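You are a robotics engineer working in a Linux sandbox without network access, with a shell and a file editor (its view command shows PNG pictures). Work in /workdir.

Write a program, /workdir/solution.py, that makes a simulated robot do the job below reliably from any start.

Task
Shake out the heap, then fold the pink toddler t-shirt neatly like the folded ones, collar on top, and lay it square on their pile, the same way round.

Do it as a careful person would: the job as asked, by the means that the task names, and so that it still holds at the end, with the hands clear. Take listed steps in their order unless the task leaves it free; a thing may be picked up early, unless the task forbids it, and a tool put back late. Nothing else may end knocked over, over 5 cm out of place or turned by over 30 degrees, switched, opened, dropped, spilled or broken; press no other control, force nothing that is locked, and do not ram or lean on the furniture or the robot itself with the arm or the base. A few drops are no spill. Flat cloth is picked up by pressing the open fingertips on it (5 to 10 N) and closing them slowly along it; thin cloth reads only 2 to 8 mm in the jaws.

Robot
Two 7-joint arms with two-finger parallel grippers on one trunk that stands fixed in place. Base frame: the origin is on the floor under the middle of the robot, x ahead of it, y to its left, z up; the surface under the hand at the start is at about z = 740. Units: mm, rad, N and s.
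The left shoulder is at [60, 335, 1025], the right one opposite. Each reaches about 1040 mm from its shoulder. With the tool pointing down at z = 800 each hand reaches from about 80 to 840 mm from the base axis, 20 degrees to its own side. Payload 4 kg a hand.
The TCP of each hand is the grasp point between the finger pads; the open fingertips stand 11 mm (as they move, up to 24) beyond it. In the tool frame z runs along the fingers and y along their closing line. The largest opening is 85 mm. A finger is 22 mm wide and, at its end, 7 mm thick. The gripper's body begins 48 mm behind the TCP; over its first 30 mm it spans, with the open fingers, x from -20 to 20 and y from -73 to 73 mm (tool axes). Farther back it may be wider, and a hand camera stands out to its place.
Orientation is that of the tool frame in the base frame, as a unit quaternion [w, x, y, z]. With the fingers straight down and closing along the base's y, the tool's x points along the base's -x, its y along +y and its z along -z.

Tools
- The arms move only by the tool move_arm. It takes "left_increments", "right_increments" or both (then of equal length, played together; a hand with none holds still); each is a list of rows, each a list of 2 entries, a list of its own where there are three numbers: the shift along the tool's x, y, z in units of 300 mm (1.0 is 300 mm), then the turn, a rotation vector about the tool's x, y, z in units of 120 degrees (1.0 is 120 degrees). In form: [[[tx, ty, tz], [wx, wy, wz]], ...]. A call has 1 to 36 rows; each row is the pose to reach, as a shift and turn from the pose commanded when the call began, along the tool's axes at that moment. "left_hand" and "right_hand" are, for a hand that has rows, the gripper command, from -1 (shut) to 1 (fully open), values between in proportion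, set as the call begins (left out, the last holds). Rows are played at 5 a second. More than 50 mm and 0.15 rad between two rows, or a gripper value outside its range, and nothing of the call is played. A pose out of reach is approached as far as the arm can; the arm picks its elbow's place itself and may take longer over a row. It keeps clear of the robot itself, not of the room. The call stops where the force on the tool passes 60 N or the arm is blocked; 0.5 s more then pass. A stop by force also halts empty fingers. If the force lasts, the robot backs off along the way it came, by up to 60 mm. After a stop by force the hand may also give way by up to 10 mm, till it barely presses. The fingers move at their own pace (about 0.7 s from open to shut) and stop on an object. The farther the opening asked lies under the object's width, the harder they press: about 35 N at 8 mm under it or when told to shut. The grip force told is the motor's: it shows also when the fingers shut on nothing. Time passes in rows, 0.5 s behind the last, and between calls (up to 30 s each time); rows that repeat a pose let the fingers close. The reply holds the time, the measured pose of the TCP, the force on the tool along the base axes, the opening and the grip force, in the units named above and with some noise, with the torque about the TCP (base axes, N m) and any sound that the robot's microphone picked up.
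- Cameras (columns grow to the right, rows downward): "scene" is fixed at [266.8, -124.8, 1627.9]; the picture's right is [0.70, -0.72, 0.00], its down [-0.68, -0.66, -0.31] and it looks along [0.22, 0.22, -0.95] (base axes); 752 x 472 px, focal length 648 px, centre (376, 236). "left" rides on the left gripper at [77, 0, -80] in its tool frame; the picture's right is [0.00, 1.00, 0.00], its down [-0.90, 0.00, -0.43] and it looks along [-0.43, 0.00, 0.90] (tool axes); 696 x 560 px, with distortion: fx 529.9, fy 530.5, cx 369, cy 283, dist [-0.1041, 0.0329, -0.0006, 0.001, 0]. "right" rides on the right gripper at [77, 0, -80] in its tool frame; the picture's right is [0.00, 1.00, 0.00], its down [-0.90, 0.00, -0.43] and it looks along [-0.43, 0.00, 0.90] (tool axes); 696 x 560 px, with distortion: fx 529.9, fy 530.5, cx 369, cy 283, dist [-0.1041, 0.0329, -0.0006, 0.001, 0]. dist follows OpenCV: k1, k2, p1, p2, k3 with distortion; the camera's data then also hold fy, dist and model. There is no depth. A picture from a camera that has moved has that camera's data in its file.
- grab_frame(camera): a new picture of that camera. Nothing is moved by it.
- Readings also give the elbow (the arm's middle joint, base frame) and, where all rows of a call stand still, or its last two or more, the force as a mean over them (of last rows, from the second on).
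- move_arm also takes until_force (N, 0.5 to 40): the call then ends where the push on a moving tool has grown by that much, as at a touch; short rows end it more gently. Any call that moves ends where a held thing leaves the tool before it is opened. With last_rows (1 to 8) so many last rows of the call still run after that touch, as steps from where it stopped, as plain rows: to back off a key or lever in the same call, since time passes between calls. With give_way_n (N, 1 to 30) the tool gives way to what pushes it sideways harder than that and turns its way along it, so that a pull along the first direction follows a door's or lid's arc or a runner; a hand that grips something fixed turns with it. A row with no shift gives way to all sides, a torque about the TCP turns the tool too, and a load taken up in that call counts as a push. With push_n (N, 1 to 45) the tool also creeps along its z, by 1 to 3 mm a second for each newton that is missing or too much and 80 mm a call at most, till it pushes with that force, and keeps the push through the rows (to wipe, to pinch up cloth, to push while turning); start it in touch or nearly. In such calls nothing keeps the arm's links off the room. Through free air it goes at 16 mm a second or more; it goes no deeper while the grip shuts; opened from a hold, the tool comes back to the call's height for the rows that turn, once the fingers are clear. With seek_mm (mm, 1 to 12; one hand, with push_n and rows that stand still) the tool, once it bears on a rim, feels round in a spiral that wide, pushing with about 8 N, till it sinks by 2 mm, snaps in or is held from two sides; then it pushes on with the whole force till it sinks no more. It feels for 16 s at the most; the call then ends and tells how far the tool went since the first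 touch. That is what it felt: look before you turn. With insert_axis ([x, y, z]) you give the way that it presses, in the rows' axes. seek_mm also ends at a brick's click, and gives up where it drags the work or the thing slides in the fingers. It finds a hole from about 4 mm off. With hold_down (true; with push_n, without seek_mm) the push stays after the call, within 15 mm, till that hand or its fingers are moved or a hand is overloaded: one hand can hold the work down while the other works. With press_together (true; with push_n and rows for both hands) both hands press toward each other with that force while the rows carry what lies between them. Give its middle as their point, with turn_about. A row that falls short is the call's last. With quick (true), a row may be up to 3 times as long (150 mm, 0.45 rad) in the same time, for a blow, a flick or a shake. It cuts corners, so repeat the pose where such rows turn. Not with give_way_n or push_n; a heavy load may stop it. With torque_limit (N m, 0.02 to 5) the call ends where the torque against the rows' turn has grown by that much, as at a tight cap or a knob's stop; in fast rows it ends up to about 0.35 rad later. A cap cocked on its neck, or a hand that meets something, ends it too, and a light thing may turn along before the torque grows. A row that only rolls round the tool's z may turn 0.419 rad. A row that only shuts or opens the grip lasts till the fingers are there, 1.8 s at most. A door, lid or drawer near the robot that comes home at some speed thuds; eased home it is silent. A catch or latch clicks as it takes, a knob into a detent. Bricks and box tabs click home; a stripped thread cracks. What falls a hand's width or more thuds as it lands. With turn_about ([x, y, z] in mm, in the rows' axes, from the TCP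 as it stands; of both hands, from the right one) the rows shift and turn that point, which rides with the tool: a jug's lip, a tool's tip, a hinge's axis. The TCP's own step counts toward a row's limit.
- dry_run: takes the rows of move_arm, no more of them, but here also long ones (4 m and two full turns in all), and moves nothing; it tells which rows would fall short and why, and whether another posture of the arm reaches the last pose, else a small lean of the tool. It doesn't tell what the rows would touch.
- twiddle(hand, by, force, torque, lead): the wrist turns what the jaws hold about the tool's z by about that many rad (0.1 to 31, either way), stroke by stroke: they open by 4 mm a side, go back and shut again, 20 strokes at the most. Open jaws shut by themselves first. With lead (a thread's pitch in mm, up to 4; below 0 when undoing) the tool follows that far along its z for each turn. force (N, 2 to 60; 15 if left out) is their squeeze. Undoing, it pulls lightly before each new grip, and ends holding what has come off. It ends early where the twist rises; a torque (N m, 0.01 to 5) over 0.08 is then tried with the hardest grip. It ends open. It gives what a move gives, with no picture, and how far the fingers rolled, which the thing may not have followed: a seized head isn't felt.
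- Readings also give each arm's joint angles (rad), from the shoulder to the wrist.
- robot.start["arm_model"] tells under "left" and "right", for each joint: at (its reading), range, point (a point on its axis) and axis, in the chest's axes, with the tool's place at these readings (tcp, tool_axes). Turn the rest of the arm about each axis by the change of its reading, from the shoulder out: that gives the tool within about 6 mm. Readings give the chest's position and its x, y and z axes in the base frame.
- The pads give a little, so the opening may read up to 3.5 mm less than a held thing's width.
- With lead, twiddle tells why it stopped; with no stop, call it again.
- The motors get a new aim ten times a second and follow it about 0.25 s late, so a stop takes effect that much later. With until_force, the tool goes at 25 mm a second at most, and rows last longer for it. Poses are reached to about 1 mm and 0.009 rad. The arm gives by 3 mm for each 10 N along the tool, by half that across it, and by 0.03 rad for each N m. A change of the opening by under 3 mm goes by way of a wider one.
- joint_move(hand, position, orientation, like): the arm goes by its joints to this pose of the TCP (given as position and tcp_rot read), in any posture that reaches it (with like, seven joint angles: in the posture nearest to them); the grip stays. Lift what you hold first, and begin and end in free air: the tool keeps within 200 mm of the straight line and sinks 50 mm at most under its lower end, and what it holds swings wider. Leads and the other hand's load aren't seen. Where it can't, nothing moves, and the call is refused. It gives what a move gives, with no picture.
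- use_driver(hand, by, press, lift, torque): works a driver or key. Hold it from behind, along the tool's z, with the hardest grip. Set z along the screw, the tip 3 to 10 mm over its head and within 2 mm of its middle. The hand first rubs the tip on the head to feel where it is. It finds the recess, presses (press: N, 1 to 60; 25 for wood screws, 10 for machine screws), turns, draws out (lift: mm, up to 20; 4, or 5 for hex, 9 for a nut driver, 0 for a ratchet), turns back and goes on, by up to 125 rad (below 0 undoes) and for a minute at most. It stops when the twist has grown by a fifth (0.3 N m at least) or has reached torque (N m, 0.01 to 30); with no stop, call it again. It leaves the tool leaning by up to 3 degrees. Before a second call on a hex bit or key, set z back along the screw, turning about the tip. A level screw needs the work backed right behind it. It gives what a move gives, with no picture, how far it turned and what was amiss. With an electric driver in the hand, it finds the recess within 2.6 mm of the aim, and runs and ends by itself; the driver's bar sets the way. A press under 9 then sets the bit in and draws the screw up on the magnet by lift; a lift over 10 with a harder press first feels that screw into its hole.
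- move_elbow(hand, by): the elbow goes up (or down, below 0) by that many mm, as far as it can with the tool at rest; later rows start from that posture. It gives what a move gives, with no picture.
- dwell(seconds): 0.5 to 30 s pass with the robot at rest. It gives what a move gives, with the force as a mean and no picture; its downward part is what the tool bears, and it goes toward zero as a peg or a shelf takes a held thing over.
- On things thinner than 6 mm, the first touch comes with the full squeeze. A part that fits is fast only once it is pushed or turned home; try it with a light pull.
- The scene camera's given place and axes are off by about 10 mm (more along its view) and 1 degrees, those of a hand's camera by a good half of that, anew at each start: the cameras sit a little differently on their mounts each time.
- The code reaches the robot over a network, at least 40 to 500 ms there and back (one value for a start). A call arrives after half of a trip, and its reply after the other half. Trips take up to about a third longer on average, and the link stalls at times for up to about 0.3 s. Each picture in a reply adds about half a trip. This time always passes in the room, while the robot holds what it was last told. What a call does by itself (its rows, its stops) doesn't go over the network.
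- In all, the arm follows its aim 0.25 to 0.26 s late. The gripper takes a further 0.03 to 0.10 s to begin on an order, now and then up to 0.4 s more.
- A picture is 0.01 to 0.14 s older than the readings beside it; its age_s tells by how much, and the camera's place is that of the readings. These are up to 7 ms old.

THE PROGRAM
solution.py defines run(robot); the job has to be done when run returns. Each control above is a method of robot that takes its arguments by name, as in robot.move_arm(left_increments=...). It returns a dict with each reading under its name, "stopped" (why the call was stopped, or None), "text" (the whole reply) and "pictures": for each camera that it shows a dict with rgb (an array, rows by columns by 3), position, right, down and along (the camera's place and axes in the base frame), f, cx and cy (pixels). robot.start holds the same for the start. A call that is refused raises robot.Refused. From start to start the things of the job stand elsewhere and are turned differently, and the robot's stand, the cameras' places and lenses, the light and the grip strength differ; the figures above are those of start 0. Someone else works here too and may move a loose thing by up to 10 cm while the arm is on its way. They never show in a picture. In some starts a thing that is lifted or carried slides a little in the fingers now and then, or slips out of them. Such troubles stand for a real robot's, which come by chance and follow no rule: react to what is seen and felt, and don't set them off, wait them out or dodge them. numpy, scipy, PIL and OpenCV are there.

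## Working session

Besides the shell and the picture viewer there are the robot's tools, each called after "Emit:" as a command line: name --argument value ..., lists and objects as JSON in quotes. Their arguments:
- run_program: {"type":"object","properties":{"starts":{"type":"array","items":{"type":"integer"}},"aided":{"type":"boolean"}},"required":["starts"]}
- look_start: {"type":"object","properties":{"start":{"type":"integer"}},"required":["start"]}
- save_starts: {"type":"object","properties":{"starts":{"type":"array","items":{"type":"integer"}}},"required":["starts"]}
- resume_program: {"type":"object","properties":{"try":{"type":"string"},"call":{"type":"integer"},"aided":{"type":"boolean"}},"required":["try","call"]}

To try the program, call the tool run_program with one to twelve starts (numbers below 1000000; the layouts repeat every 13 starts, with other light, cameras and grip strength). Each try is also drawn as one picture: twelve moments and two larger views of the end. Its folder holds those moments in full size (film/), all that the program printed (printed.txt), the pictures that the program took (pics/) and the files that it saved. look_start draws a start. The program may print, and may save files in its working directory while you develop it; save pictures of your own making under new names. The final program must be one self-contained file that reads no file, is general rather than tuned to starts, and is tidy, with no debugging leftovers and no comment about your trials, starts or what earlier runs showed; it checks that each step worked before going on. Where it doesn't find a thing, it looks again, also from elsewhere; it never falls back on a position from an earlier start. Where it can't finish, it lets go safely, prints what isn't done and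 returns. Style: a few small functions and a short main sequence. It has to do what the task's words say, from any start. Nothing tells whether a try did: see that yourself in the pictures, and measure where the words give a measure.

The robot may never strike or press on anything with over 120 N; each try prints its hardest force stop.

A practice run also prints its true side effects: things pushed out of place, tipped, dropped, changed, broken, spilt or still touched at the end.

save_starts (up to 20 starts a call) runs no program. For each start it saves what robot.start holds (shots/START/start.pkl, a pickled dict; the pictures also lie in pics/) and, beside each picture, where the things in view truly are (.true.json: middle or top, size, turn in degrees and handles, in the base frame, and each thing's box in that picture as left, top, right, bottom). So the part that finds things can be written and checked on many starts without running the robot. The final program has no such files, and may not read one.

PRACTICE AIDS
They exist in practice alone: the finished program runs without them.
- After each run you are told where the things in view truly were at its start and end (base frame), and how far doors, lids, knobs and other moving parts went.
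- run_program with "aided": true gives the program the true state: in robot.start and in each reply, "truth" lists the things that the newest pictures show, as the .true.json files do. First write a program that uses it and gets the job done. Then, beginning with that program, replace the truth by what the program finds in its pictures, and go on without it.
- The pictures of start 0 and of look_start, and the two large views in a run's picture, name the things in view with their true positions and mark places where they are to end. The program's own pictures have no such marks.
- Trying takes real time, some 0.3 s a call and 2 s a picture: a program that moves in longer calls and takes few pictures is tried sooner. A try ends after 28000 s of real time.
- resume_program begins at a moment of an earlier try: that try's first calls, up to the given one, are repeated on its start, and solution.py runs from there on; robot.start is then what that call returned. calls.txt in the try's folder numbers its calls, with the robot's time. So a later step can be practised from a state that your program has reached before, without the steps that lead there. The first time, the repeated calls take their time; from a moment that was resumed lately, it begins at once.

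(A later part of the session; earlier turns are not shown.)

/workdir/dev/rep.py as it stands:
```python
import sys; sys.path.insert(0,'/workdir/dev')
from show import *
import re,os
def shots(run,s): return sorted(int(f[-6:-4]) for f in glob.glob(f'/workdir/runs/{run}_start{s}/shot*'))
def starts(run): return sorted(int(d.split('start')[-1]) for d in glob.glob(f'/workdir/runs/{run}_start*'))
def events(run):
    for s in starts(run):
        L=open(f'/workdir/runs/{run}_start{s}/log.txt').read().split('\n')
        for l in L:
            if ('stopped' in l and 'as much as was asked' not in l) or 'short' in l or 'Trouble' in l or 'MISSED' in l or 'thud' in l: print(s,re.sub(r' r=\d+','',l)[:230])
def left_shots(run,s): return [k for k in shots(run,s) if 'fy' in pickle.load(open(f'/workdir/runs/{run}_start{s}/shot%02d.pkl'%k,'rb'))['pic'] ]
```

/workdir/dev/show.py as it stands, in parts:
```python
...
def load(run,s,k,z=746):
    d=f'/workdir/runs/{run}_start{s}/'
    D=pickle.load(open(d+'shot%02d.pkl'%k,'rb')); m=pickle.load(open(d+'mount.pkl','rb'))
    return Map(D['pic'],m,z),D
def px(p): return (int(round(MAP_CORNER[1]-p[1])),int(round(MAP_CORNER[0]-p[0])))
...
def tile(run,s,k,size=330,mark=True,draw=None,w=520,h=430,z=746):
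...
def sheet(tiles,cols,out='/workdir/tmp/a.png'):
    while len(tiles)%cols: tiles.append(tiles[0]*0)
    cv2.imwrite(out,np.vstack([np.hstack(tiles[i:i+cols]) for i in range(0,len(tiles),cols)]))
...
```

```bash
cd /workdir && grep -B14 -A12 -m1 "was blocked" runs/010_start21/log.txt | sed -E 's/ r=[0-9]+//; s/the commanded pose is now the measured one//' | cut -c1-250; echo; grep -B8 -A6 -m1 "slipped" runs/010_start19/log.txt | sed -E 's/ r=[0-9]+//' | cut -c1-220; cat runs/010_start14/calls.txt | sed -n 60,66p | cut -c1-300
```

```text
#55 press_and_close<pinch t=110.8 | l [671, 14, 766] F[-0.2, -0.3, 1.4] w28.7 e98 | r [654, -196, 766] F[-0.5, -0.4, 5.4] w28.0 e-310 
#56 press_and_close<pinch t=112.2 | l [672, 14, 766] F[0.1, 0.9, 5.9] w28.7 e96 | r [654, -196, 766] F[-0.4, -0.2, 5.6] w28.0 e-310 
#57 press_and_close<pinch t=113.6 | l [672, 14, 766] F[-2.0, -0.5, 5.5] w1.5 e98 | r [653, -196, 766] F[-0.8, 0.6, 6.9] w2.1 e-310 
#58 hang_by_two<hang_by_hem t=114.9 | l [666, 12, 830] F[0.0, -0.8, -0.9] w1.5 e104 | r [648, -204, 828] F[0.0, 0.9, -1.0] w1.6 e-317 
#59 hang_by_two<hang_by_hem t=118.7 | l [665, -57, 1146] F[-0.5, -1.6, -1.5] w1.5 e190 | r [466, -75, 1150] F[0.8, -0.9, -0.8] w1.6 e-297 
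#60 hang_by_two<hang_by_hem t=120.9 | l [687, -59, 1146] F[-2.5, 1.0, -0.1] w1.5 e188 | r [445, -74, 1150] F[2.5, -0.3, -0.2] w1.6 e-302 stopped in row 7 (right hand): the force on the tool changed by as much as was asked; the commanded pose now lies
span 240.5747906360454
#61 hang_by_two<hang_by_hem t=121.9 | l [684, -59, 1146] F[-1.4, 0.2, -0.1] w1.5 e183 | r [449, -77, 1148] F[2.0, -0.2, -0.3] w1.6 e-302 
#62 shake<hang_by_two t=124.2 | l [683, -57, 1148] F[-2.0, 0.4, 0.4] w1.5 e194 | r [448, -79, 1145] F[2.4, -0.5, 0.1] w1.6 e-283 
#63 shake<hang_by_two t=125.7 
#64 hang_by_two<hang_by_hem t=127.7 | l [684, 89, 1114] F[-1.4, -0.1, -0.3] w1.5 e252 | r [450, 78, 1121] F[2.3, -0.1, -0.7] w1.6 e-204 
#65 hang_by_two<hang_by_hem t=130.9 | l [687, -281, 770] F[-1.3, -0.2, -0.9] w1.5 e55 | r [450, -297, 770] F[1.2, 0.5, -0.4] w1.6 e-384 
#66 let_go<hang_by_two t=132.7 | l [687, -281, 771] F[-0.7, 0.5, 0.5] w35.2 e59 | r [450, -297, 770] F[1.0, 0.1, 1.1] w34.9 e-382 
#67 let_go<hang_by_two t=134.6 | l [686, -220, 913] F[-2.6, -2.0, -0.2] w35.2 e109 | r [454, -358, 926] F[2.8, 1.8, -0.9] w34.4 e-369 
#68 shirt<spread t=137.1 | l [499, -118, 1157] F[0.3, -18.5, -10.2] w85.1 e108 | r [502, -451, 1013] F[-0.4, 16.7, 5.6] w79.0 e-362 stopped in row 6 (left hand): the arm was blocked; 
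#69 shirt<spread t=138.6 
PRINT Trouble: stopped in row 6 (left hand): the arm was blocked; 
#70 let_go<set_down t=144.4 | l [497, -121, 1160] F[0.5, -20.2, -7.4] w36.2 e112 | r [502, -450, 1013] F[0.4, 20.4, 7.4] w62.3 e-362 
#71 let_go<set_down t=147.2 | l [484, -83, 1201] F[-0.6, 0.8, 1.5] w32.0 e155 | r [512, -442, 1061] F[-0.3, 2.7, -0.9] w59.4 e-367 stopped in row 4 (left hand): the arm was blocked; 
#72 shirt<spread t=148.5 | l [517, -52, 1235] F[0.0, -0.4, -0.3] w85.3 e158 | r [502, -479, 1000] F[0.1, -0.7, 0.8] w85.3 e-375 
#73 shirt<spread t=150.0 
#74 shirt<spread<fold_and_stack shot09 (0.33, [[546.0, -617.0, 750.0], [520.0, -573.0, 749.0], [557.0, -476.0, 781.0], [519.0, -428.0, 741.0]], [471.0, -342.0, 742.0], 793.0)
#75 shirt<spread t=152.3 | l [487, -51, 1240] F[0.5, -0.5, -0.1] w85.3 e275 | r [500, -480, 1000] F[-0.3, 0.5, -0.1] w85.3 e-373 
#76 shirt<spread t=153.8 
#77 shirt<spread<fold_and_stack shot10 (0.33, [[546.0, -617.0, 750.0], [520.0, -573.0, 749.0], [557.0, -476.0, 781.0], [519.0, -428.0, 741.0]], [471.0, -342.0, 742.0], 793.0)
area 322.0 hem None share 0 front False []
pinch {'right': [522.0, -492.0, 764.0, -180.0, 0.0, 0.0]} 

#126 shirt<look_at_strip<fold_sides shot14 (0.56, [[428.0, -141.0, 752.0], [420.0, -54.0, 755.0], [672.0, -74.0, 755.0], [675.0, -76.0, 765.0]], [749.0, -56.0, 742.0], 776.0)
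strip [170. 350.] [167. 169. 169. 164. 161.] [1. 0. 0. 1. 1.]
pinch {'left': [742.0, -10.0, 763.0, 273.0, 7.0, -11.0], 'right': [727.0, -140.0, 764.0, -267.0, -0.0, 4.0]} 72
#127 pinch<fold t=279.6 | l [740, -8, 846] F[-0.2, -0.5, 0.7] w30.2 e126 | r [729, -140, 846] F[-0.4, 0.4, -0.1] w29.5 e-240 
#128 pinch<fold t=283.6 | l [743, -11, 773] F[1.0, -0.8, 0.6] w30.2 e120 | r [727, -141, 772] F[-0.5, 0.7, -0.1] w29.8 e-238 
#129 press_and_close<pinch t=284.9 | l [744, -12, 771] F[-0.5, -0.2, 4.3] w30.4 e122 | r [728, -140, 768] F[-0.6, -0.4, 5.6] w29.8 e-234 
#130 press_and_close<pinch t=286.3 | l [745, -12, 770] F[-0.3, -0.2, 4.3] w1.2 e120 | r [728, -140, 768] F[-1.5, -0.4, 6.4] w3.4 e-235 
#131 fold<fold_in_half t=293.2 | l [443, -27, 784] F[-0.2, 0.1, 0.6] w0.4 e40 | r [472, -153, 782] F[-0.5, 0.2, 0.9] w3.4 e-237 
PRINT Trouble: the cloth slipped out of the fingers
#132 let_go<set_down t=294.6 | l [443, -27, 784] F[0.4, -0.4, 0.5] w32.4 e44 | r [473, -153, 782] F[-0.7, 1.1, -0.2] w32.7 e-237 
#133 let_go<set_down t=296.4 | l [444, 33, 924] F[0.2, 0.0, 0.2] w32.4 e118 | r [473, -213, 924] F[0.1, 0.6, -0.6] w32.7 e-297 
#134 shirt<spread t=299.1 | l [521, -52, 1240] F[-0.9, 0.3, -0.5] w85.1 e161 | r [498, -480, 1000] F[0.0, 0.0, 0.2] w85.2 e-568 
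#135 shirt<spread<fold_and_stack shot15 (0.3, [[440.0, -146.0, 751.0], [436.0, -53.0, 755.0], [522.0, -103.0, 745.0], [485.0, -124.0, 744.0]], [434.0, -72.0, 747.0], 777.0)
area 286.88 hem None share 0 front True []
pinch {'right': [445.0, -166.0, 764.0, -224.0, 0.0, 0.0]} 
60 128.4 s grab_frame
61 131.6 s move_arm
62 135.5 s move_arm
63 136.9 s move_arm
64 138.5 s move_arm
65 139.9 s move_arm
66 141.6 s move_arm
```

View /workdir/runs/010_start14/film.png

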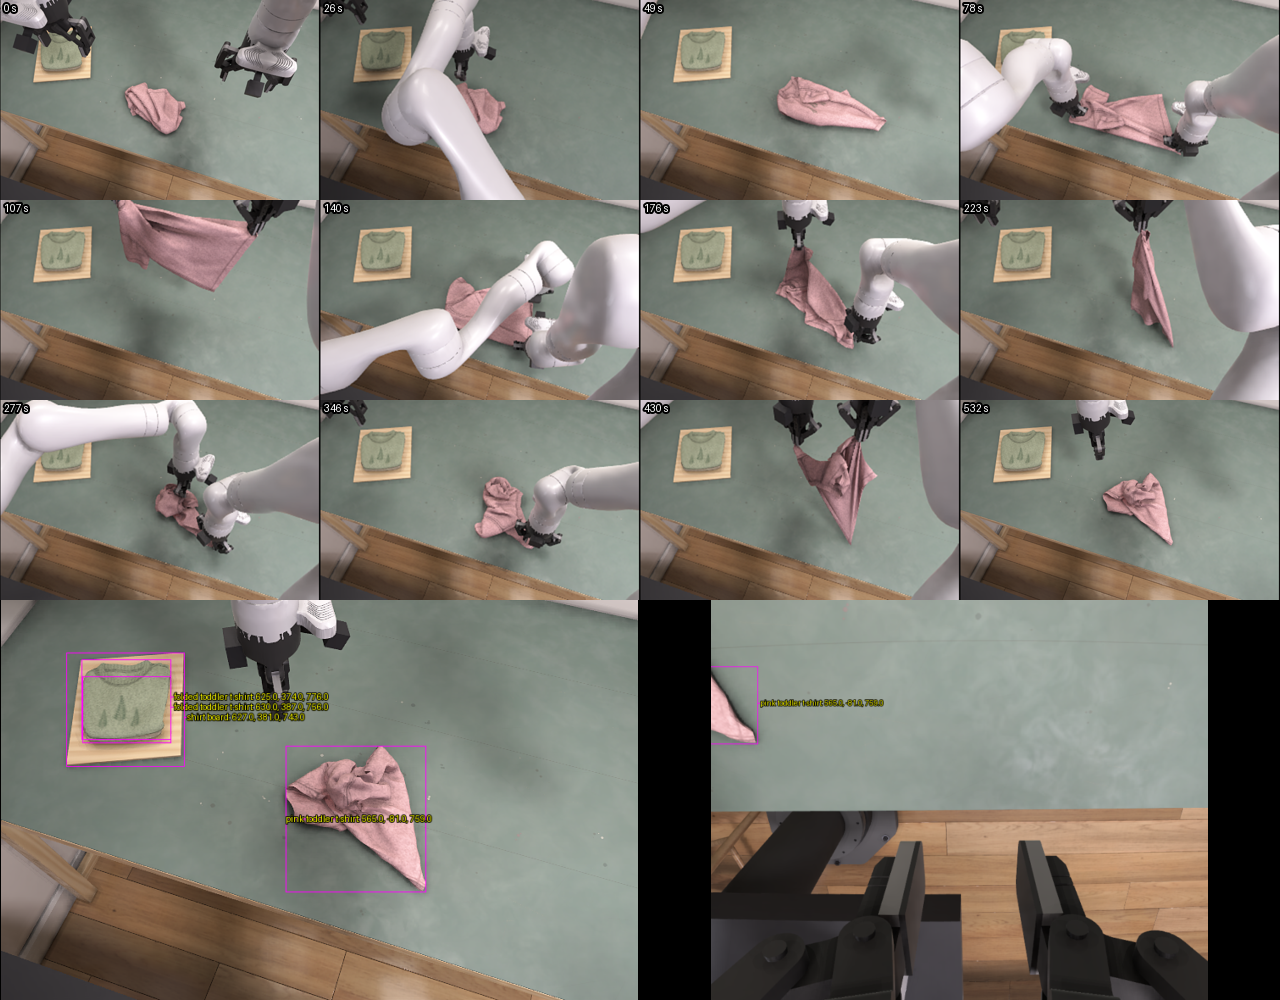

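```bash
cd /workdir && sed -n 44,67p runs/010_start14/log.txt | sed -E 's/ r=[0-9]+//; s/the commanded pose is now the measured one//' | cut -c1-200; grep shot runs/010_start14/log.txt | tail -14 | cut -c1-170; cat > tmp/v.py <<'E'
import sys; sys.path.insert(0,'/workdir/dev')
from rep import *
T=[]
for k in (9,11,12,13,16,22):
    M,D=load('010',14,k,742); im=cv2.getRectSubPix(M.rgb[:,:,::-1].copy(),(160,160),px((450,-205))); T.append(cv2.resize(im,(380,380),interpolation=cv2.INTER_CUBIC))
for k in (7,8):
    T.append(tile('010',21,k,size=380,w=560,h=560))
sheet(T,4)
E
python tmp/v.py
```

```text
#38 shirt<spread t=87.1 
#39 shirt<spread<fold_and_stack shot07 (0.51, [[597.0, -157.0, 742.0], [453.0, -247.0, 750.0], [446.0, 7.0, 773.0], [555.0, 101.0, 750.0]], [469.0, 106.0, 756.0], 779.0)
#40 shirt<spread t=89.2 | l [485, -51, 1240] F[0.7, -0.5, 0.4] w84.9 e92 | r [501, -479, 1000] F[-0.2, -0.8, 0.0] w85.1 e-377 
#41 shirt<spread<fold_and_stack shot08 (0.51, [[597.0, -157.0, 742.0], [453.0, -247.0, 750.0], [446.0, 7.0, 773.0], [555.0, 101.0, 750.0]], [469.0, 106.0, 756.0], 779.0)
area 491.34 hem None share 0 front False ['one', 'tips']
pinch {'left': [422.0, 99.0, 764.0, 223.0, 0.0, 0.0], 'right': [597.0, -145.0, 764.0, -110.0, 0.0, 0.0]} 176
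#42 pinch<hang_by_two t=93.8 | l [427, 96, 844] F[0.0, 0.0, -0.2] w36.4 e35 | r [596, -147, 845] F[-0.2, -0.5, 0.7] w36.2 e-267 
#43 pinch<hang_by_two t=95.3 
#44 pinch<hang_by_two t=99.6 | l [422, 99, 770] F[1.0, -0.2, 0.7] w36.4 e19 | r [597, -145, 769] F[-0.8, -0.1, 0.0] w36.2 e-258 
#45 press_and_close<pinch t=101.1 | l [423, 98, 767] F[-1.0, -0.4, 5.6] w36.5 e19 | r [597, -145, 765] F[-1.1, -1.1, 4.6] w36.6 e-256 
#46 press_and_close<pinch t=102.5 | l [424, 97, 769] F[2.5, -1.8, 6.6] w3.7 e19 | r [597, -143, 766] F[-2.2, 1.0, 6.9] w2.2 e-255 
#47 hang_by_two<hang_by_tips t=103.8 | l [420, 99, 830] F[0.8, -1.0, -0.2] w3.7 e35 | r [596, -145, 829] F[-0.8, 1.4, -0.8] w2.2 e-263 
#48 hang_by_two<hang_by_tips t=106.7 | l [563, 82, 1152] F[-0.7, -1.6, 0.8] w3.7 e140 | r [570, -218, 1150] F[0.2, 0.5, -0.6] w2.2 e-295 
#49 hang_by_two<hang_by_tips t=108.5 | l [565, 91, 1151] F[0.6, -3.0, 0.9] w3.7 e142 | r [570, -228, 1149] F[-0.5, 3.6, -0.1] w2.2 e-305 stopped in row 5 (right hand): the force on the tool changed by
span 308.33517900943343
#50 hang_by_two<hang_by_tips t=109.6 | l [569, 86, 1149] F[-0.2, -1.6, -1.6] w3.7 e144 | r [570, -226, 1149] F[-0.1, 2.2, 0.4] w2.2 e-298 
#51 shake<hang_by_two t=112.1 | l [568, 84, 1150] F[-0.5, -2.3, -0.6] w3.7 e144 | r [569, -225, 1150] F[0.4, 1.3, -0.6] w2.2 e-298 
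#52 hang_by_two<hang_by_tips t=114.6 | l [816, 90, 1103] F[0.7, -2.6, 0.0] w3.7 e160 | r [819, -226, 1105] F[0.4, 1.2, 1.6] w2.2 e-300 
#53 hang_by_two<hang_by_tips t=117.9 | l [439, 85, 776] F[0.2, -2.3, 4.0] w3.7 e46 | r [440, -225, 772] F[0.1, 0.5, -0.5] w2.2 e-276 
#54 let_go<hang_by_two t=119.4 | l [439, 86, 775] F[0.7, -0.4, -0.3] w35.6 e43 | r [440, -225, 772] F[0.3, -0.3, -0.1] w34.8 e-280 
#55 let_go<hang_by_two t=122.0 | l [441, 146, 924] F[0.3, -0.2, 0.0] w35.6 e115 | r [440, -285, 925] F[-1.3, 0.0, -0.4] w34.8 e-327 
#56 shirt<spread t=124.4 | l [520, -54, 1237] F[0.4, -0.5, 0.7] w85.1 e102 | r [500, -479, 999] F[-0.3, 0.4, -0.4] w84.8 e-377 
#57 shirt<spread t=125.9 
#58 shirt<spread<fold_and_stack shot09 (0.6, [[425.0, -218.0, 748.0], [621.0, -176.0, 742.0], [594.0, 93.0, 746.0], [556.0, 10.0, 757.0]], [396.0, 76.0, 751.0], 772.0)
#58 shirt<spread<fold_and_stack shot09 (0.6, [[425.0, -218.0, 748.0], [621.0, -176.0, 742.0], [594.0, 93.0, 746.0], [556.0, 10.0, 757.0]], [396.0, 76.0, 751.0], 772.0)
#60 shirt<spread<fold_and_stack shot10 (0.6, [[425.0, -218.0, 748.0], [621.0, -176.0, 742.0], [594.0, 93.0, 746.0], [556.0, 10.0, 757.0]], [396.0, 76.0, 751.0], 772.0)
#77 shirt<spread<fold_and_stack shot11 (0.38, [[443.0, -220.0, 743.0], [542.0, -75.0, 775.0], [655.0, 6.0, 742.0], [619.0, -67.0, 749.0]], [458.0, 11.0, 742.0], 801.0)
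#94 shirt<spread<fold_and_stack shot12 (0.3, [[435.0, -220.0, 741.0], [522.0, -68.0, 751.0], [576.0, -59.0, 810.0], [559.0, -100.0, 775.0]], [547.0, 14.0, 767.0], 817.0)
#112 shirt<spread<fold_and_stack shot13 (0.23, [[443.0, -230.0, 745.0], [536.0, -73.0, 741.0], [554.0, -126.0, 760.0], [560.0, -10.0, 752.0]], [567.0, -87.0, 815.0], 818.
#127 shirt<spread<fold_and_stack shot14 (0.22, [[448.0, -228.0, 743.0], [585.0, -47.0, 742.0], [572.0, -115.0, 745.0], [552.0, -39.0, 741.0]], [525.0, -116.0, 797.0], 827
#143 shirt<spread<fold_and_stack shot15 (0.27, [[450.0, -227.0, 742.0], [593.0, -60.0, 741.0], [606.0, -113.0, 741.0], [478.0, -14.0, 742.0]], [549.0, -145.0, 765.0], 814
#159 shirt<spread<fold_and_stack shot16 (0.31, [[448.0, -233.0, 742.0], [595.0, -97.0, 741.0], [574.0, -97.0, 786.0], [443.0, -38.0, 743.0]], [558.0, -156.0, 763.0], 803.
#170 shirt<spread<fold_and_stack shot17 (0.3, [[432.0, -224.0, 742.0], [575.0, -129.0, 741.0], [554.0, -121.0, 785.0], [436.0, -45.0, 742.0]], [533.0, -179.0, 765.0], 803
#186 shirt<spread<fold_and_stack shot18 (0.26, [[441.0, -228.0, 745.0], [593.0, -58.0, 742.0], [552.0, -128.0, 787.0], [483.0, -27.0, 741.0]], [552.0, -142.0, 769.0], 819
#196 shirt<spread<fold_and_stack shot19 (0.28, [[443.0, -233.0, 744.0], [583.0, -57.0, 741.0], [560.0, -132.0, 776.0], [476.0, -27.0, 741.0]], [547.0, -144.0, 759.0], 810
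#209 shirt<spread<fold_and_stack shot20 (0.33, [[451.0, -220.0, 743.0], [563.0, -167.0, 760.0], [549.0, -79.0, 764.0], [565.0, 35.0, 741.0]], [543.0, -57.0, 758.0], 822.0
#222 shirt<spread<fold_and_stack shot21 (0.36, [[450.0, -218.0, 745.0], [563.0, -176.0, 760.0], [547.0, -87.0, 764.0], [558.0, 30.0, 741.0]], [538.0, -64.0, 758.0], 822.0
#235 shirt<spread<fold_and_stack shot22 (0.43, [[451.0, -221.0, 744.0], [600.0, -198.0, 742.0], [618.0, -100.0, 762.0], [469.0, -13.0, 741.0]], [508.0, -51.0, 770.0], 787
```

View /workdir/tmp/a.png

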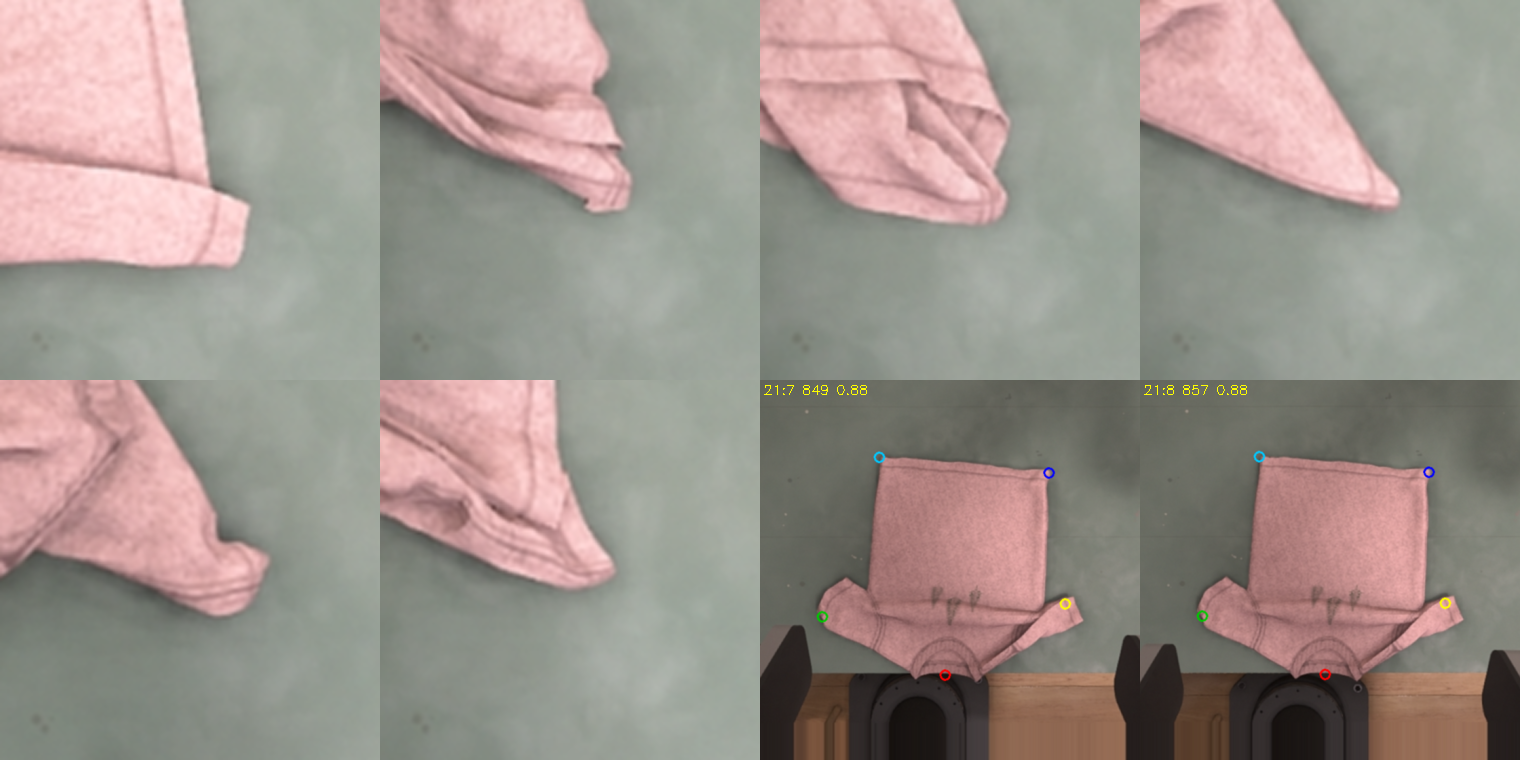

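View /workdir/runs/010_start21/film.png

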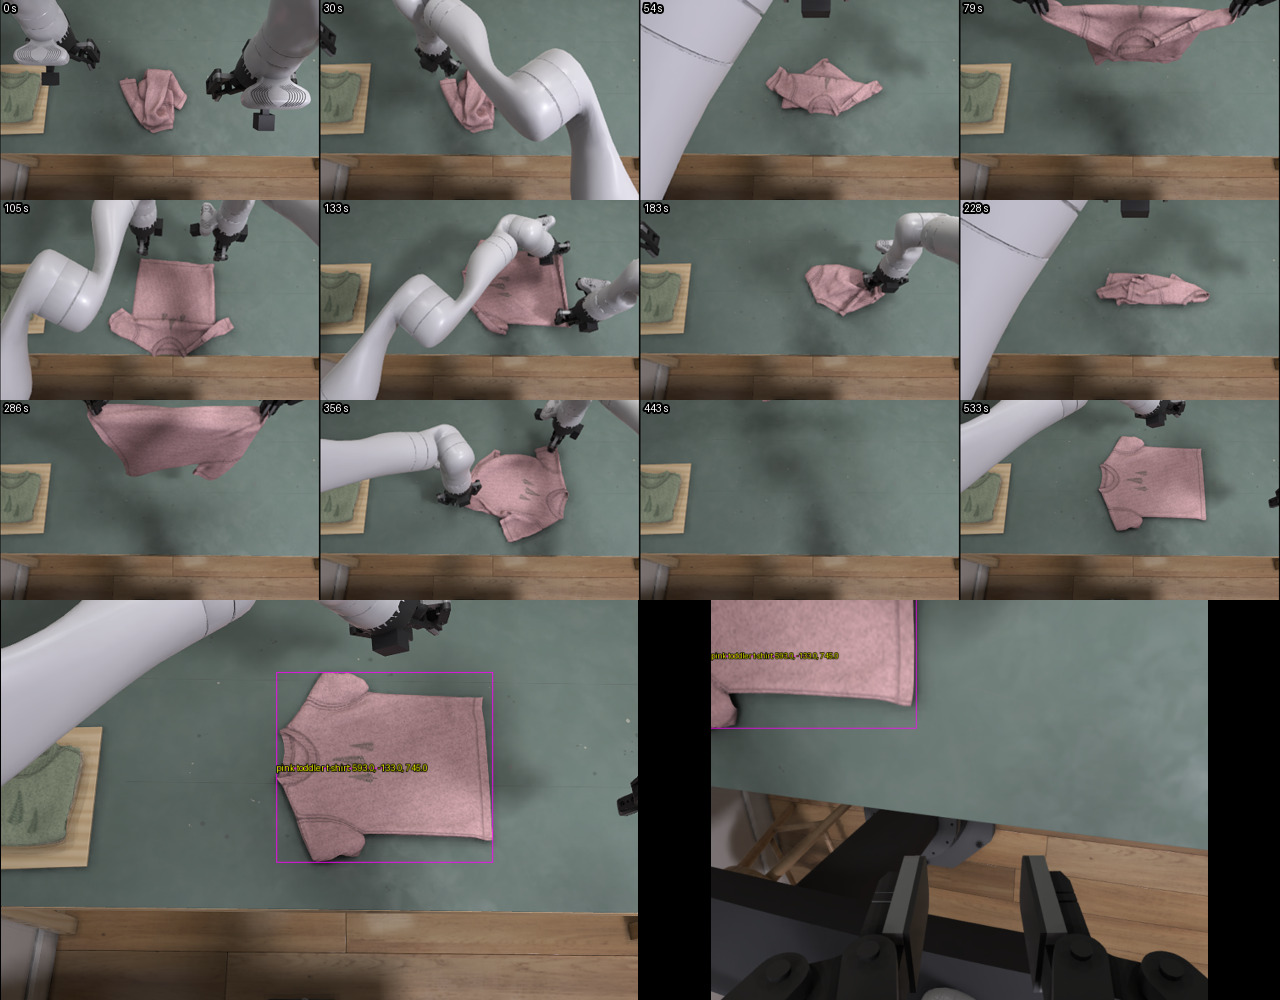

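```bash
cd /workdir && ls && ls runs dev tmp && cat dev/base.py
```

```text
dev
old
pics
runs
shots
solution.py
start0
tmp
dev:
base.py
e1.py
e2.py
e3.py
e4.py
e5.py
e6.py
e7.py
fake.py
kin.py
kin2.py
lib0.py
log.py
main.py
mont.py
rep.py
see.py
show.py
vis.py

runs:
002_start3
003_start3
004_start3
004_start6
004_start9
005_start0
005_start1
005_start10
005_start4
005_start7
005_start8
006_start0
006_start1
006_start10
006_start11
006_start2
006_start3
006_start4
006_start5
006_start6
006_start7
006_start8
006_start9
007_start0
007_start1
007_start10
007_start11
007_start2
007_start3
007_start4
007_start5
007_start6
007_start7
007_start8
007_start9
008_start0
008_start1
008_start10
008_start11
008_start2
008_start3
008_start4
008_start5
008_start6
008_start7
008_start8
008_start9
009_start0
009_start1
009_start10
009_start11
009_start2
009_start3
009_start4
009_start5
009_start6
009_start7
009_start8
009_start9
010_start13
010_start14
010_start15
010_start16
010_start17
010_start18
010_start19
010_start20
010_start21
010_start22
010_start23
010_start24

tmp:
a.png
b.png
c.py
cache.py
h.py
k.py
m0.pkl
m1.pkl
m10.pkl
m4.pkl
m7.pkl
m8.pkl
mount.pkl
p.py
v.py
"""Shake out a t-shirt, fold it and lay it on the pile of folded ones."""
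from contextlib import suppress
from itertools import combinations, permutations, product

import cv2
import numpy as np
from scipy import ndimage
from scipy.optimize import least_squares
from scipy.spatial.transform import Rotation

HANDS = ("left", "right")
SIDE = {"left": 1.0, "right": -1.0}
SHOULDER = {"left": np.array([60.0, 335.0, 1025.0]), "right": np.array([60.0, -335.0, 1025.0])}
WRIST_TO_TIP = 334.0
WRIST_REACH = 705.0
TABLE = 740.0
MAP_CORNER = np.array([1000.0, 700.0])
MAP_SHAPE = (720, 1300)
ON_TABLE = (MAP_CORNER[0] - np.arange(MAP_SHAPE[0]) > 375)[:, None]
BOARD_SIZE = np.array([200.0, 240.0])
PILE_TOP = TABLE + 45
LENGTH = 346.0
FLAT_AREA = 98000.0
FOLDED_SIZE = np.array([163.0, 175.0])
TIME_LIMIT = 520.0


class Trouble(Exception):
    """A step did not work."""


def require(condition, complaint):
    if not condition:
        raise Trouble(complaint)


def unit(v):
    return np.asarray(v, float) / max(np.linalg.norm(v), 1e-9)


def heading(degrees):
    return np.array([np.cos(np.radians(degrees)), np.sin(np.radians(degrees))])


def bearing(v):
    return np.degrees(np.arctan2(v[1], v[0]))


def wrap(degrees, period=360.0):
    return (degrees + period / 2) % period - period / 2


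def normal(v):
    return np.array([-v[1], v[0]])


# ---------------------------------------------------------------- arms
# A pose is [x, y, z, yaw, lean toward x, lean toward y] in mm and degrees.

def tool_axes(pose):
    lean = Rotation.from_rotvec([pose[5], -pose[4], 0], degrees=True)
    return (lean * Rotation.from_euler("z", pose[3], degrees=True)).as_matrix() @ np.diag([-1.0, 1.0, -1.0])


def fingertip(opening):
    """How far the fingertips stand beyond the TCP at this opening."""
    return 24 - 57.15 * (0.9956 - np.sqrt(1 - (opening / 114.3 - 0.094) ** 2))


def pose_at(hand, tip, yaw, lean=(0.0, 0.0), only=None):
    """The pose with the shut fingertips at this point, leaning on as far as the arm's reach demands.

    With only, it leans along that line for as long as that helps."""
    pose = np.array([*tip, yaw, *lean], float)
    while True:
        away = tip - WRIST_TO_TIP * tool_axes(pose)[:, 2] - SHOULDER[hand]
        if np.linalg.norm(away) <= WRIST_REACH:
            pose[:3] -= fingertip(0) * tool_axes(pose)[:, 2]
            return pose
        require(np.linalg.norm(pose[4:]) < 70, "a place is out of reach")
        away = unit(away[:2])
        pose[4:] += 0.5 * (only * np.sign(only @ away) if only is not None and abs(only @ away) > 0.45 else away)


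def lean_apart(tips):
    """The leans that keep the wrists of two hands apart when their fingertips are at these points."""
    gap = tips["left"][1] - tips["right"][1] if len(tips) == 2 else np.inf
    lean = np.degrees(np.arcsin(np.clip((170 - gap) / 2 / WRIST_TO_TIP, 0, 0.6)))
    return {hand: np.array([0, -SIDE[hand] * lean]) for hand in tips}


class Arms:
    """Moves both hands through poses in the base frame."""

    def __init__(self, robot):
        self.robot = robot
        self.pose = {hand: np.array([0, 0, 0, SIDE[hand] * 150.0, 0, 0]) for hand in HANDS}
        self.read(robot.start)

    def read(self, reply):
        self.reply = reply
        for hand in HANDS:
            w, x, y, z = reply[hand + "_tcp_rot"]
            axes = Rotation.from_quat([x, y, z, w]).as_matrix()
            pose = self.pose[hand]
            pose[:3] = reply[hand + "_position"]
            if Rotation.from_matrix(axes.T @ tool_axes(pose)).magnitude() > 0.03:
                pose[4:] = unit(axes[:2, 2]) * np.degrees(np.arccos(np.clip(-axes[2, 2], -1, 1)))
                upright = Rotation.from_rotvec([-pose[5], pose[4], 0], degrees=True).apply(-axes[:, 0])
                pose[3] += wrap(bearing(upright) - pose[3])

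    def holds(self, hand):
        return 0.7 < self.reply[hand + "_gripper_width"] < 16

    def play(self, rows, opening=None, **options):
        count = max(len(r) for r in rows.values())
        for first in range(0, count, 36):
            arguments = dict(options)
            goal = {}
            for hand, poses in rows.items():
                poses = (poses + poses[-1:] * count)[first:min(first + 36, count)]
                here, axes = self.pose[hand][:3], tool_axes(self.pose[hand])
                arguments[hand + "_increments"] = [
                    [((p[:3] - here) @ axes / 300).tolist(),
                     (Rotation.from_matrix(axes.T @ tool_axes(p)).as_rotvec(degrees=True) / 120).tolist()]
                    for p in poses]
                if opening is not None:
                    arguments[hand + "_hand"] = opening / 42.5 - 1
                goal[hand] = poses[-1]
            try:
                reply = self.robot.move_arm(**arguments)
            except self.robot.Refused as refusal:
                raise Trouble(f"a move was refused: {refusal}") from refusal
            if options.get("quick") and any(np.linalg.norm(reply[h + "_position"] - goal[h][:3]) > 3 for h in goal):
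                reply = dict(self.robot.dwell(seconds=0.7), stopped=reply["stopped"])
            self.pose.update({hand: pose.copy() for hand, pose in goal.items()})
            self.read(reply)
            if reply["stopped"]:
                return require("until_force" in options, reply["stopped"])

    def move(self, paths, step=45.0, rest=0, opening=None, **options):
        """Lead the hands together along straight lines through their lists of poses."""
        turn = 16.0 if options.get("quick") else 7.5
        rows = {hand: [self.pose[hand].copy()] for hand in paths}
        for leg in range(max(len(p) for p in paths.values())):
            change = {h: np.array(p[min(leg, len(p) - 1)], float) - rows[h][-1] for h, p in paths.items()}
            count = int(max(max(np.linalg.norm(c[:3]) / step, np.linalg.norm(c[3:]) / turn)
                            for c in change.values())) + 1
            for hand, c in change.items():
                start = rows[hand][-1]
                rows[hand] += [start + c * k / count for k in range(1, count + 1)]
        self.play({h: r[1:] + r[-1:] * rest for h, r in rows.items()}, opening, **options)

    def carry(self, stations, turn=0.0, lean=(0.0, 0.0), **options):
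        """Lead the fingertips through stations, each a point for every hand, turning and leaning evenly."""
        paths = {hand: [] for hand in stations[0]}
        for part, tips in zip(np.linspace(0, 1, len(stations) + 1)[1:], stations):
            for hand, apart in lean_apart(tips).items():
                paths[hand].append(pose_at(hand, np.array(tips[hand]), self.pose[hand][3] + turn * part,
                                           apart + np.multiply(lean, part)))
        self.move(paths, **options)
        require(all(map(self.holds, paths)), "the cloth slipped out of the fingers")

    def tip(self, hand):
        return self.pose[hand][:3] + fingertip(0) * tool_axes(self.pose[hand])[:, 2]

    def stay(self, hands, rows=1, opening=None, **options):
        self.play({hand: [self.pose[hand].copy()] * rows for hand in hands}, opening, **options)

    def shifted(self, hand, x=0.0, y=0.0, z=0.0):
        return self.pose[hand] + [x, y, z, 0, 0, 0]


# ---------------------------------------------------------------- camera
# A map is a view from straight above at 1 mm a pixel; its rows run along -x, its columns along -y.

def to_base(rows_columns):
    return MAP_CORNER - rows_columns


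def points_of(mask):
    return to_base(np.argwhere(mask))


def outline(mask):
    contours, _ = cv2.findContours(mask.astype(np.uint8), cv2.RETR_EXTERNAL, cv2.CHAIN_APPROX_NONE)
    return to_base(max(contours, key=len)[:, 0, ::-1])


def largest_patch(mask):
    labels, count = ndimage.label(mask)
    return labels == 1 + np.argmax(np.bincount(labels.ravel())[1:]) if count else mask


def disc(radius):
    return cv2.getStructuringElement(cv2.MORPH_ELLIPSE, (2 * radius + 1, 2 * radius + 1))


def opened(mask, radius):
    return cv2.morphologyEx(mask.astype(np.uint8), cv2.MORPH_OPEN, disc(radius)) > 0


def camera_of(picture, mount):
    """Place, axes and lens of a hand camera; mount is its shift, turn and focal error."""
    axes = np.array([picture["right"], picture["down"], picture["along"]], float).T
    zoom = 1 + mount[6]
    lens = np.array([[picture["f"] * zoom, 0, picture["cx"]], [0, picture["fy"] * zoom, picture["cy"]], [0, 0, 1]])
    return picture["position"] + axes @ mount[:3], axes @ Rotation.from_rotvec(mount[3:6]).as_matrix(), lens


def project(picture, mount, points):
    place, axes, lens = camera_of(picture, mount)
    k1, k2, p1, p2, k3 = picture["dist"]
    local = (points - place) @ axes
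    x, y = (np.clip(local[..., i] / np.maximum(local[..., 2], 1), -1.2, 1.2) for i in (0, 1))
    r = x * x + y * y
    radial = 1 + r * (k1 + r * (k2 + r * k3))
    return np.stack([lens[0, 0] * (x * radial + 2 * p1 * x * y + p2 * (r + 2 * x * x)) + lens[0, 2],
                     lens[1, 1] * (y * radial + p1 * (r + 2 * y * y) + 2 * p2 * x * y) + lens[1, 2]], -1)


def rays(picture, mount, pixels):
    place, axes, lens = camera_of(picture, mount)
    flat = cv2.undistortPoints(pixels.reshape(-1, 1, 2).astype(float), lens, np.array(picture["dist"], float))[:, 0]
    return place, np.c_[flat, np.ones(len(flat))] @ axes.T


class Map:
    """One picture laid out on a level plane, with its colours measured against the table's."""

    def __init__(self, picture, mount, z):
        grid = np.dstack([to_base(np.dstack(np.indices(MAP_SHAPE))), np.full(MAP_SHAPE, z)])
        self.pixels = project(picture, mount, grid).astype(np.float32)
        self.rgb = cv2.remap(picture["rgb"], self.pixels, None, cv2.INTER_CUBIC)
        size = np.array(picture["rgb"].shape[1::-1])
        fingers = (self.pixels[..., 1] > picture["cy"] + 100) & (np.abs(self.pixels[..., 0] - picture["cx"]) > 150)
        self.seen = np.all((self.pixels > 2) & (self.pixels < size - 3), axis=2) & ~fingers
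        light = np.log(cv2.GaussianBlur(self.rgb, (0, 0), 1.2).astype(np.float32) + 4)
        red, blue = light[..., 0] - light[..., 1], light[..., 2] - light[..., 1]
        table = self.seen & (red < np.median(red[self.seen]) + 0.02)
        self.red, self.blue = red - np.median(red[table]), blue - np.median(blue[table])
        self.glare = self.rgb[..., 0] > 245
        self.grey = np.log(self.rgb.mean(axis=2, dtype=np.float32) + 4)

    def wood(self):
        brown = (self.red - self.blue > 0.25) & (self.red > 0.11) | self.glare & (self.blue < -0.05)
        return opened(self.seen & ON_TABLE & brown, 2)

    def shirt(self):
        pink = (self.red + self.blue > 0.21) & (self.red > 0.17) | self.glare & (self.blue > -0.03)
        pink &= self.seen
        pink = cv2.morphologyEx(opened(pink, 2).astype(np.uint8), cv2.MORPH_CLOSE, disc(2)) > 0
        return ndimage.binary_fill_holes(largest_patch(pink))


def features(picture):
    view = Map(picture, np.zeros(7), TABLE + 20)
    relief = np.clip(128 + 600 * (view.grey - cv2.GaussianBlur(view.grey, (0, 0), 15)), 0, 255).astype(np.uint8)
    usable = cv2.erode((view.seen & (view.rgb.max(axis=2) > 45)).astype(np.uint8), disc(7))
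    keys, descriptors = cv2.SIFT_create(1500, contrastThreshold=0.02).detectAndCompute(relief, usable)
    spots = np.array([k.pt[::-1] for k in keys])
    return spots, descriptors, project(picture, np.zeros(7), np.c_[to_base(spots), np.full(len(spots), TABLE + 20)])


def match(first, second):
    near = (np.linalg.norm(first[0][:, None] - second[0], axis=2) < 60).astype(np.uint8)
    pairs = np.array([(m[0].queryIdx, m[0].trainIdx) for m in cv2.BFMatcher().knnMatch(first[1], second[1], 2, near)
                      if len(m) == 2 and m[0].distance < 0.6 * m[1].distance], int).reshape(-1, 2)
    return first[2][pairs[:, 0]], second[2][pairs[:, 1]]


def calibrate(pictures):
    """The camera's mounting error that makes the rays to the same spots meet."""
    found = [features(p) for p in pictures]
    links = [(pictures[i], pictures[j], *match(found[i], found[j])) for i in range(len(found)) for j in range(i)]
    spread = np.array([6, 6, 6, 0.012, 0.012, 0.012, 0.01])

    def gaps(mount):
        result = [np.zeros(0)]
        for one, other, pixels, other_pixels in links:
            if len(pixels) > 3:
                (a, along_a), (b, along_b) = rays(one, mount, pixels), rays(other, mount, other_pixels)
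                across = np.cross(along_a, along_b)
                result.append(across @ (a - b) / np.linalg.norm(across, axis=1))
        return np.concatenate(result)

    mount = np.zeros(7)
    for scale in (5, 1, 0.4):
        mount = least_squares(lambda m: np.r_[gaps(m), 0.4 * m / spread], mount,
                              loss="cauchy", f_scale=scale, x_scale=spread).x
    return mount
```

```bash
cd /workdir && cat dev/see.py
```

```text
# ---------------------------------------------------------------- the shirt in a map

TRUNK_EDGES = [((0, 0), (55, 0)), ((55, 0), (128, 0)), ((128, 0), (128, 170)),
               ((0, 326), (47, 336)), ((55, 332), (110, 305))]
STATIONS = np.array([30, 90, 150, 210, 270])


class Frame:
    """Coordinates on a shirt: u across it (to the left), v toward its collar."""

    def __init__(self, origin, along):
        self.origin, self.along = np.array(origin, float), unit(along)
        self.across = normal(self.along)

    def at(self, uv):
        return self.origin + np.asarray(uv, float) @ [self.across, self.along]

    def of(self, xy):
        return (xy - self.origin) @ np.transpose([self.across, self.along])

    def sample(self, image, us, vs):
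        grid = np.dstack(np.meshgrid(np.arange(*us), np.arange(*vs)))
        spots = (MAP_CORNER - self.at(grid))[..., ::-1].astype(np.float32)
        return cv2.remap(image.astype(np.float32), spots, None, cv2.INTER_LINEAR)


def tips(mask, radius=25):
    """The outline's corners, sharpest first."""
    rim = outline(mask)
    fill = cv2.filter2D(mask.astype(np.float32), -1, disc(radius) / disc(radius).sum())
    fill = fill[tuple((MAP_CORNER - rim).astype(int).T)]
    found = []
    for i in np.argsort(fill):
        if (fill[i] < 0.42 or not found) and all(np.linalg.norm(rim[i] - p) > 30 for p in found):
            found.append(rim[i])
    return found


def find_hem(view, mask):
    """The frame at the middle of a hem that lies free, and half its length, or None.

    A hem is a straight edge of the right length with a stitched line behind it or with square sides."""
    depth = cv2.distanceTransform(mask.astype(np.uint8), cv2.DIST_L2, 5)
    best, highest = None, 0.06
    for left, right in permutations(tips(mask), 2):
        half = np.linalg.norm(left - right) / 2
        frame = Frame((left + right) / 2, normal(right - left))
        if not 110 < half < 140:
            continue
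        crooked = 1 - frame.sample(mask, (35 - half, half - 35), (14, 34)).mean()
        crooked += frame.sample(mask, (-half, half), (-35, -18)).mean()
        if crooked > 0.12:
            continue
        askew = 1 - frame.sample(mask, (14 - half, half - 14), (14, 130)).mean()
        askew += sum(frame.sample(mask, (u, u + 15), (-15, 120)).mean() for u in (half + 20, -half - 35)) / 2
        inward, grey = (frame.sample(image, (30 - half, half - 30), (-18, 45)) for image in (depth, view.grey))
        shade = np.array([grey[np.abs(inward - d) < 1].mean() for d in range(6, 24)])
        stitch = np.max(np.minimum(shade[:8], shade[10:]) - shade[5:13])
        score = stitch + (0.06 if askew < 0.08 else 0)
        if score > highest:
            best, highest = (frame, half), score
    return best


def fit_shirt(mask, frame, sides=(1, -1)):
    """The frame in which the outline of a flat shirt's trunk fits the mask best, and the share that fits."""
    border = sum(sign * cv2.distanceTransform(part.astype(np.uint8), cv2.DIST_L2, 5)
                 for sign, part in ((1, mask), (-1, ~mask)))
    model = np.vstack([np.linspace(a, b, int(np.hypot(*np.subtract(a, b)) / 6)) * [side, 1]
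                       for a, b in TRUNK_EDGES for side in (1, -1) if side in sides or abs(b[0]) < 60])

    def moved(change):
        return Frame(frame.at(change[:2]), heading(bearing(frame.along) + change[2]))

    def gaps(change):
        return ndimage.map_coordinates(border, (MAP_CORNER - moved(change).at(model)).T, order=1, mode="nearest")

    change = np.zeros(3)
    for scale in (10, 3):
        change = least_squares(gaps, change, loss="cauchy", f_scale=scale, jac="3-point").x
    return moved(change), np.mean(np.abs(gaps(change)) < 9)


def reach_of(uv, axis, sign, middle, width=9):
    """How far the points extend along one axis, within a band round a place on the other."""
    band = uv[np.abs(uv[:, 1 - axis] - middle) < width, axis]
    require(len(band), "the cloth is not where it should be")
    return sign * np.max(sign * band)


def side_edges(frame, mask):
    """Where the left and the right edge of the cloth cross the stations along the trunk."""
    uv = frame.of(points_of(mask))
    return np.array([[reach_of(uv, 0, side, v) for v in STATIONS] for side in (1, -1)])


def rectangle(mask, along):
    """The frame (pointing nearest to along) and the size of the smallest rectangle round the mask."""
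    corners = cv2.boxPoints(cv2.minAreaRect(points_of(mask).astype(np.float32)))
    turn = wrap(bearing(corners[1] - corners[0]) - bearing(along), 90)
    frame = Frame(corners.mean(axis=0), heading(bearing(along) + turn))
    return frame, np.ptp(frame.of(corners), axis=0)


def print_area(view, mask):
    """The area of the print that shows: it is both darker and greener than the cloth round it."""
    inside = cv2.erode(mask.astype(np.uint8), disc(10)).astype(np.float32)

    def below_surroundings(image):
        return cv2.GaussianBlur(image * inside, (0, 0), 14) / (cv2.GaussianBlur(inside, (0, 0), 14) + 1e-6) - image

    darker = below_surroundings(cv2.GaussianBlur(view.grey, (0, 0), 1.5)) > 0.04
    return int(opened((inside > 0) & darker & (below_surroundings(view.red + view.blue) > 0.025), 2).sum())


def find_board(view):
    """The frame and the size of the wooden board, or None."""
    wood = view.wood()
    pieces = largest_patch(cv2.dilate(wood.astype(np.uint8), disc(12)) > 0) & wood
    if pieces.sum() < 3000:
        return None
    frame, size = rectangle(pieces, (1, 0))
    return (frame, size) if size[0] < size[1] else (Frame(frame.origin, frame.across), size[::-1])


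def find_pile(view, board):
    """The frame at the middle of the folded shirts on the board, pointing to their collar, or None."""
    on_board = np.all(np.abs(board.of(to_base(np.dstack(np.indices(MAP_SHAPE))))) < BOARD_SIZE / 2 - 10, axis=2)
    uv = board.of(points_of(largest_patch(opened(on_board & ~view.wood(), 6))))
    low, high = np.percentile(uv, [0.5, 99.5], axis=0)
    uv -= (low + high) / 2
    notch = sum(reach_of(uv, 1, end, u) - reach_of(uv, 1, end, 0, 4) for end in (1, -1) for u in (-42, 42))
    log("pile", np.round(high - low), round(notch))  # dev
    return Frame(board.at((low + high) / 2), board.along * np.sign(notch)) if abs(notch) > 4 else None
```

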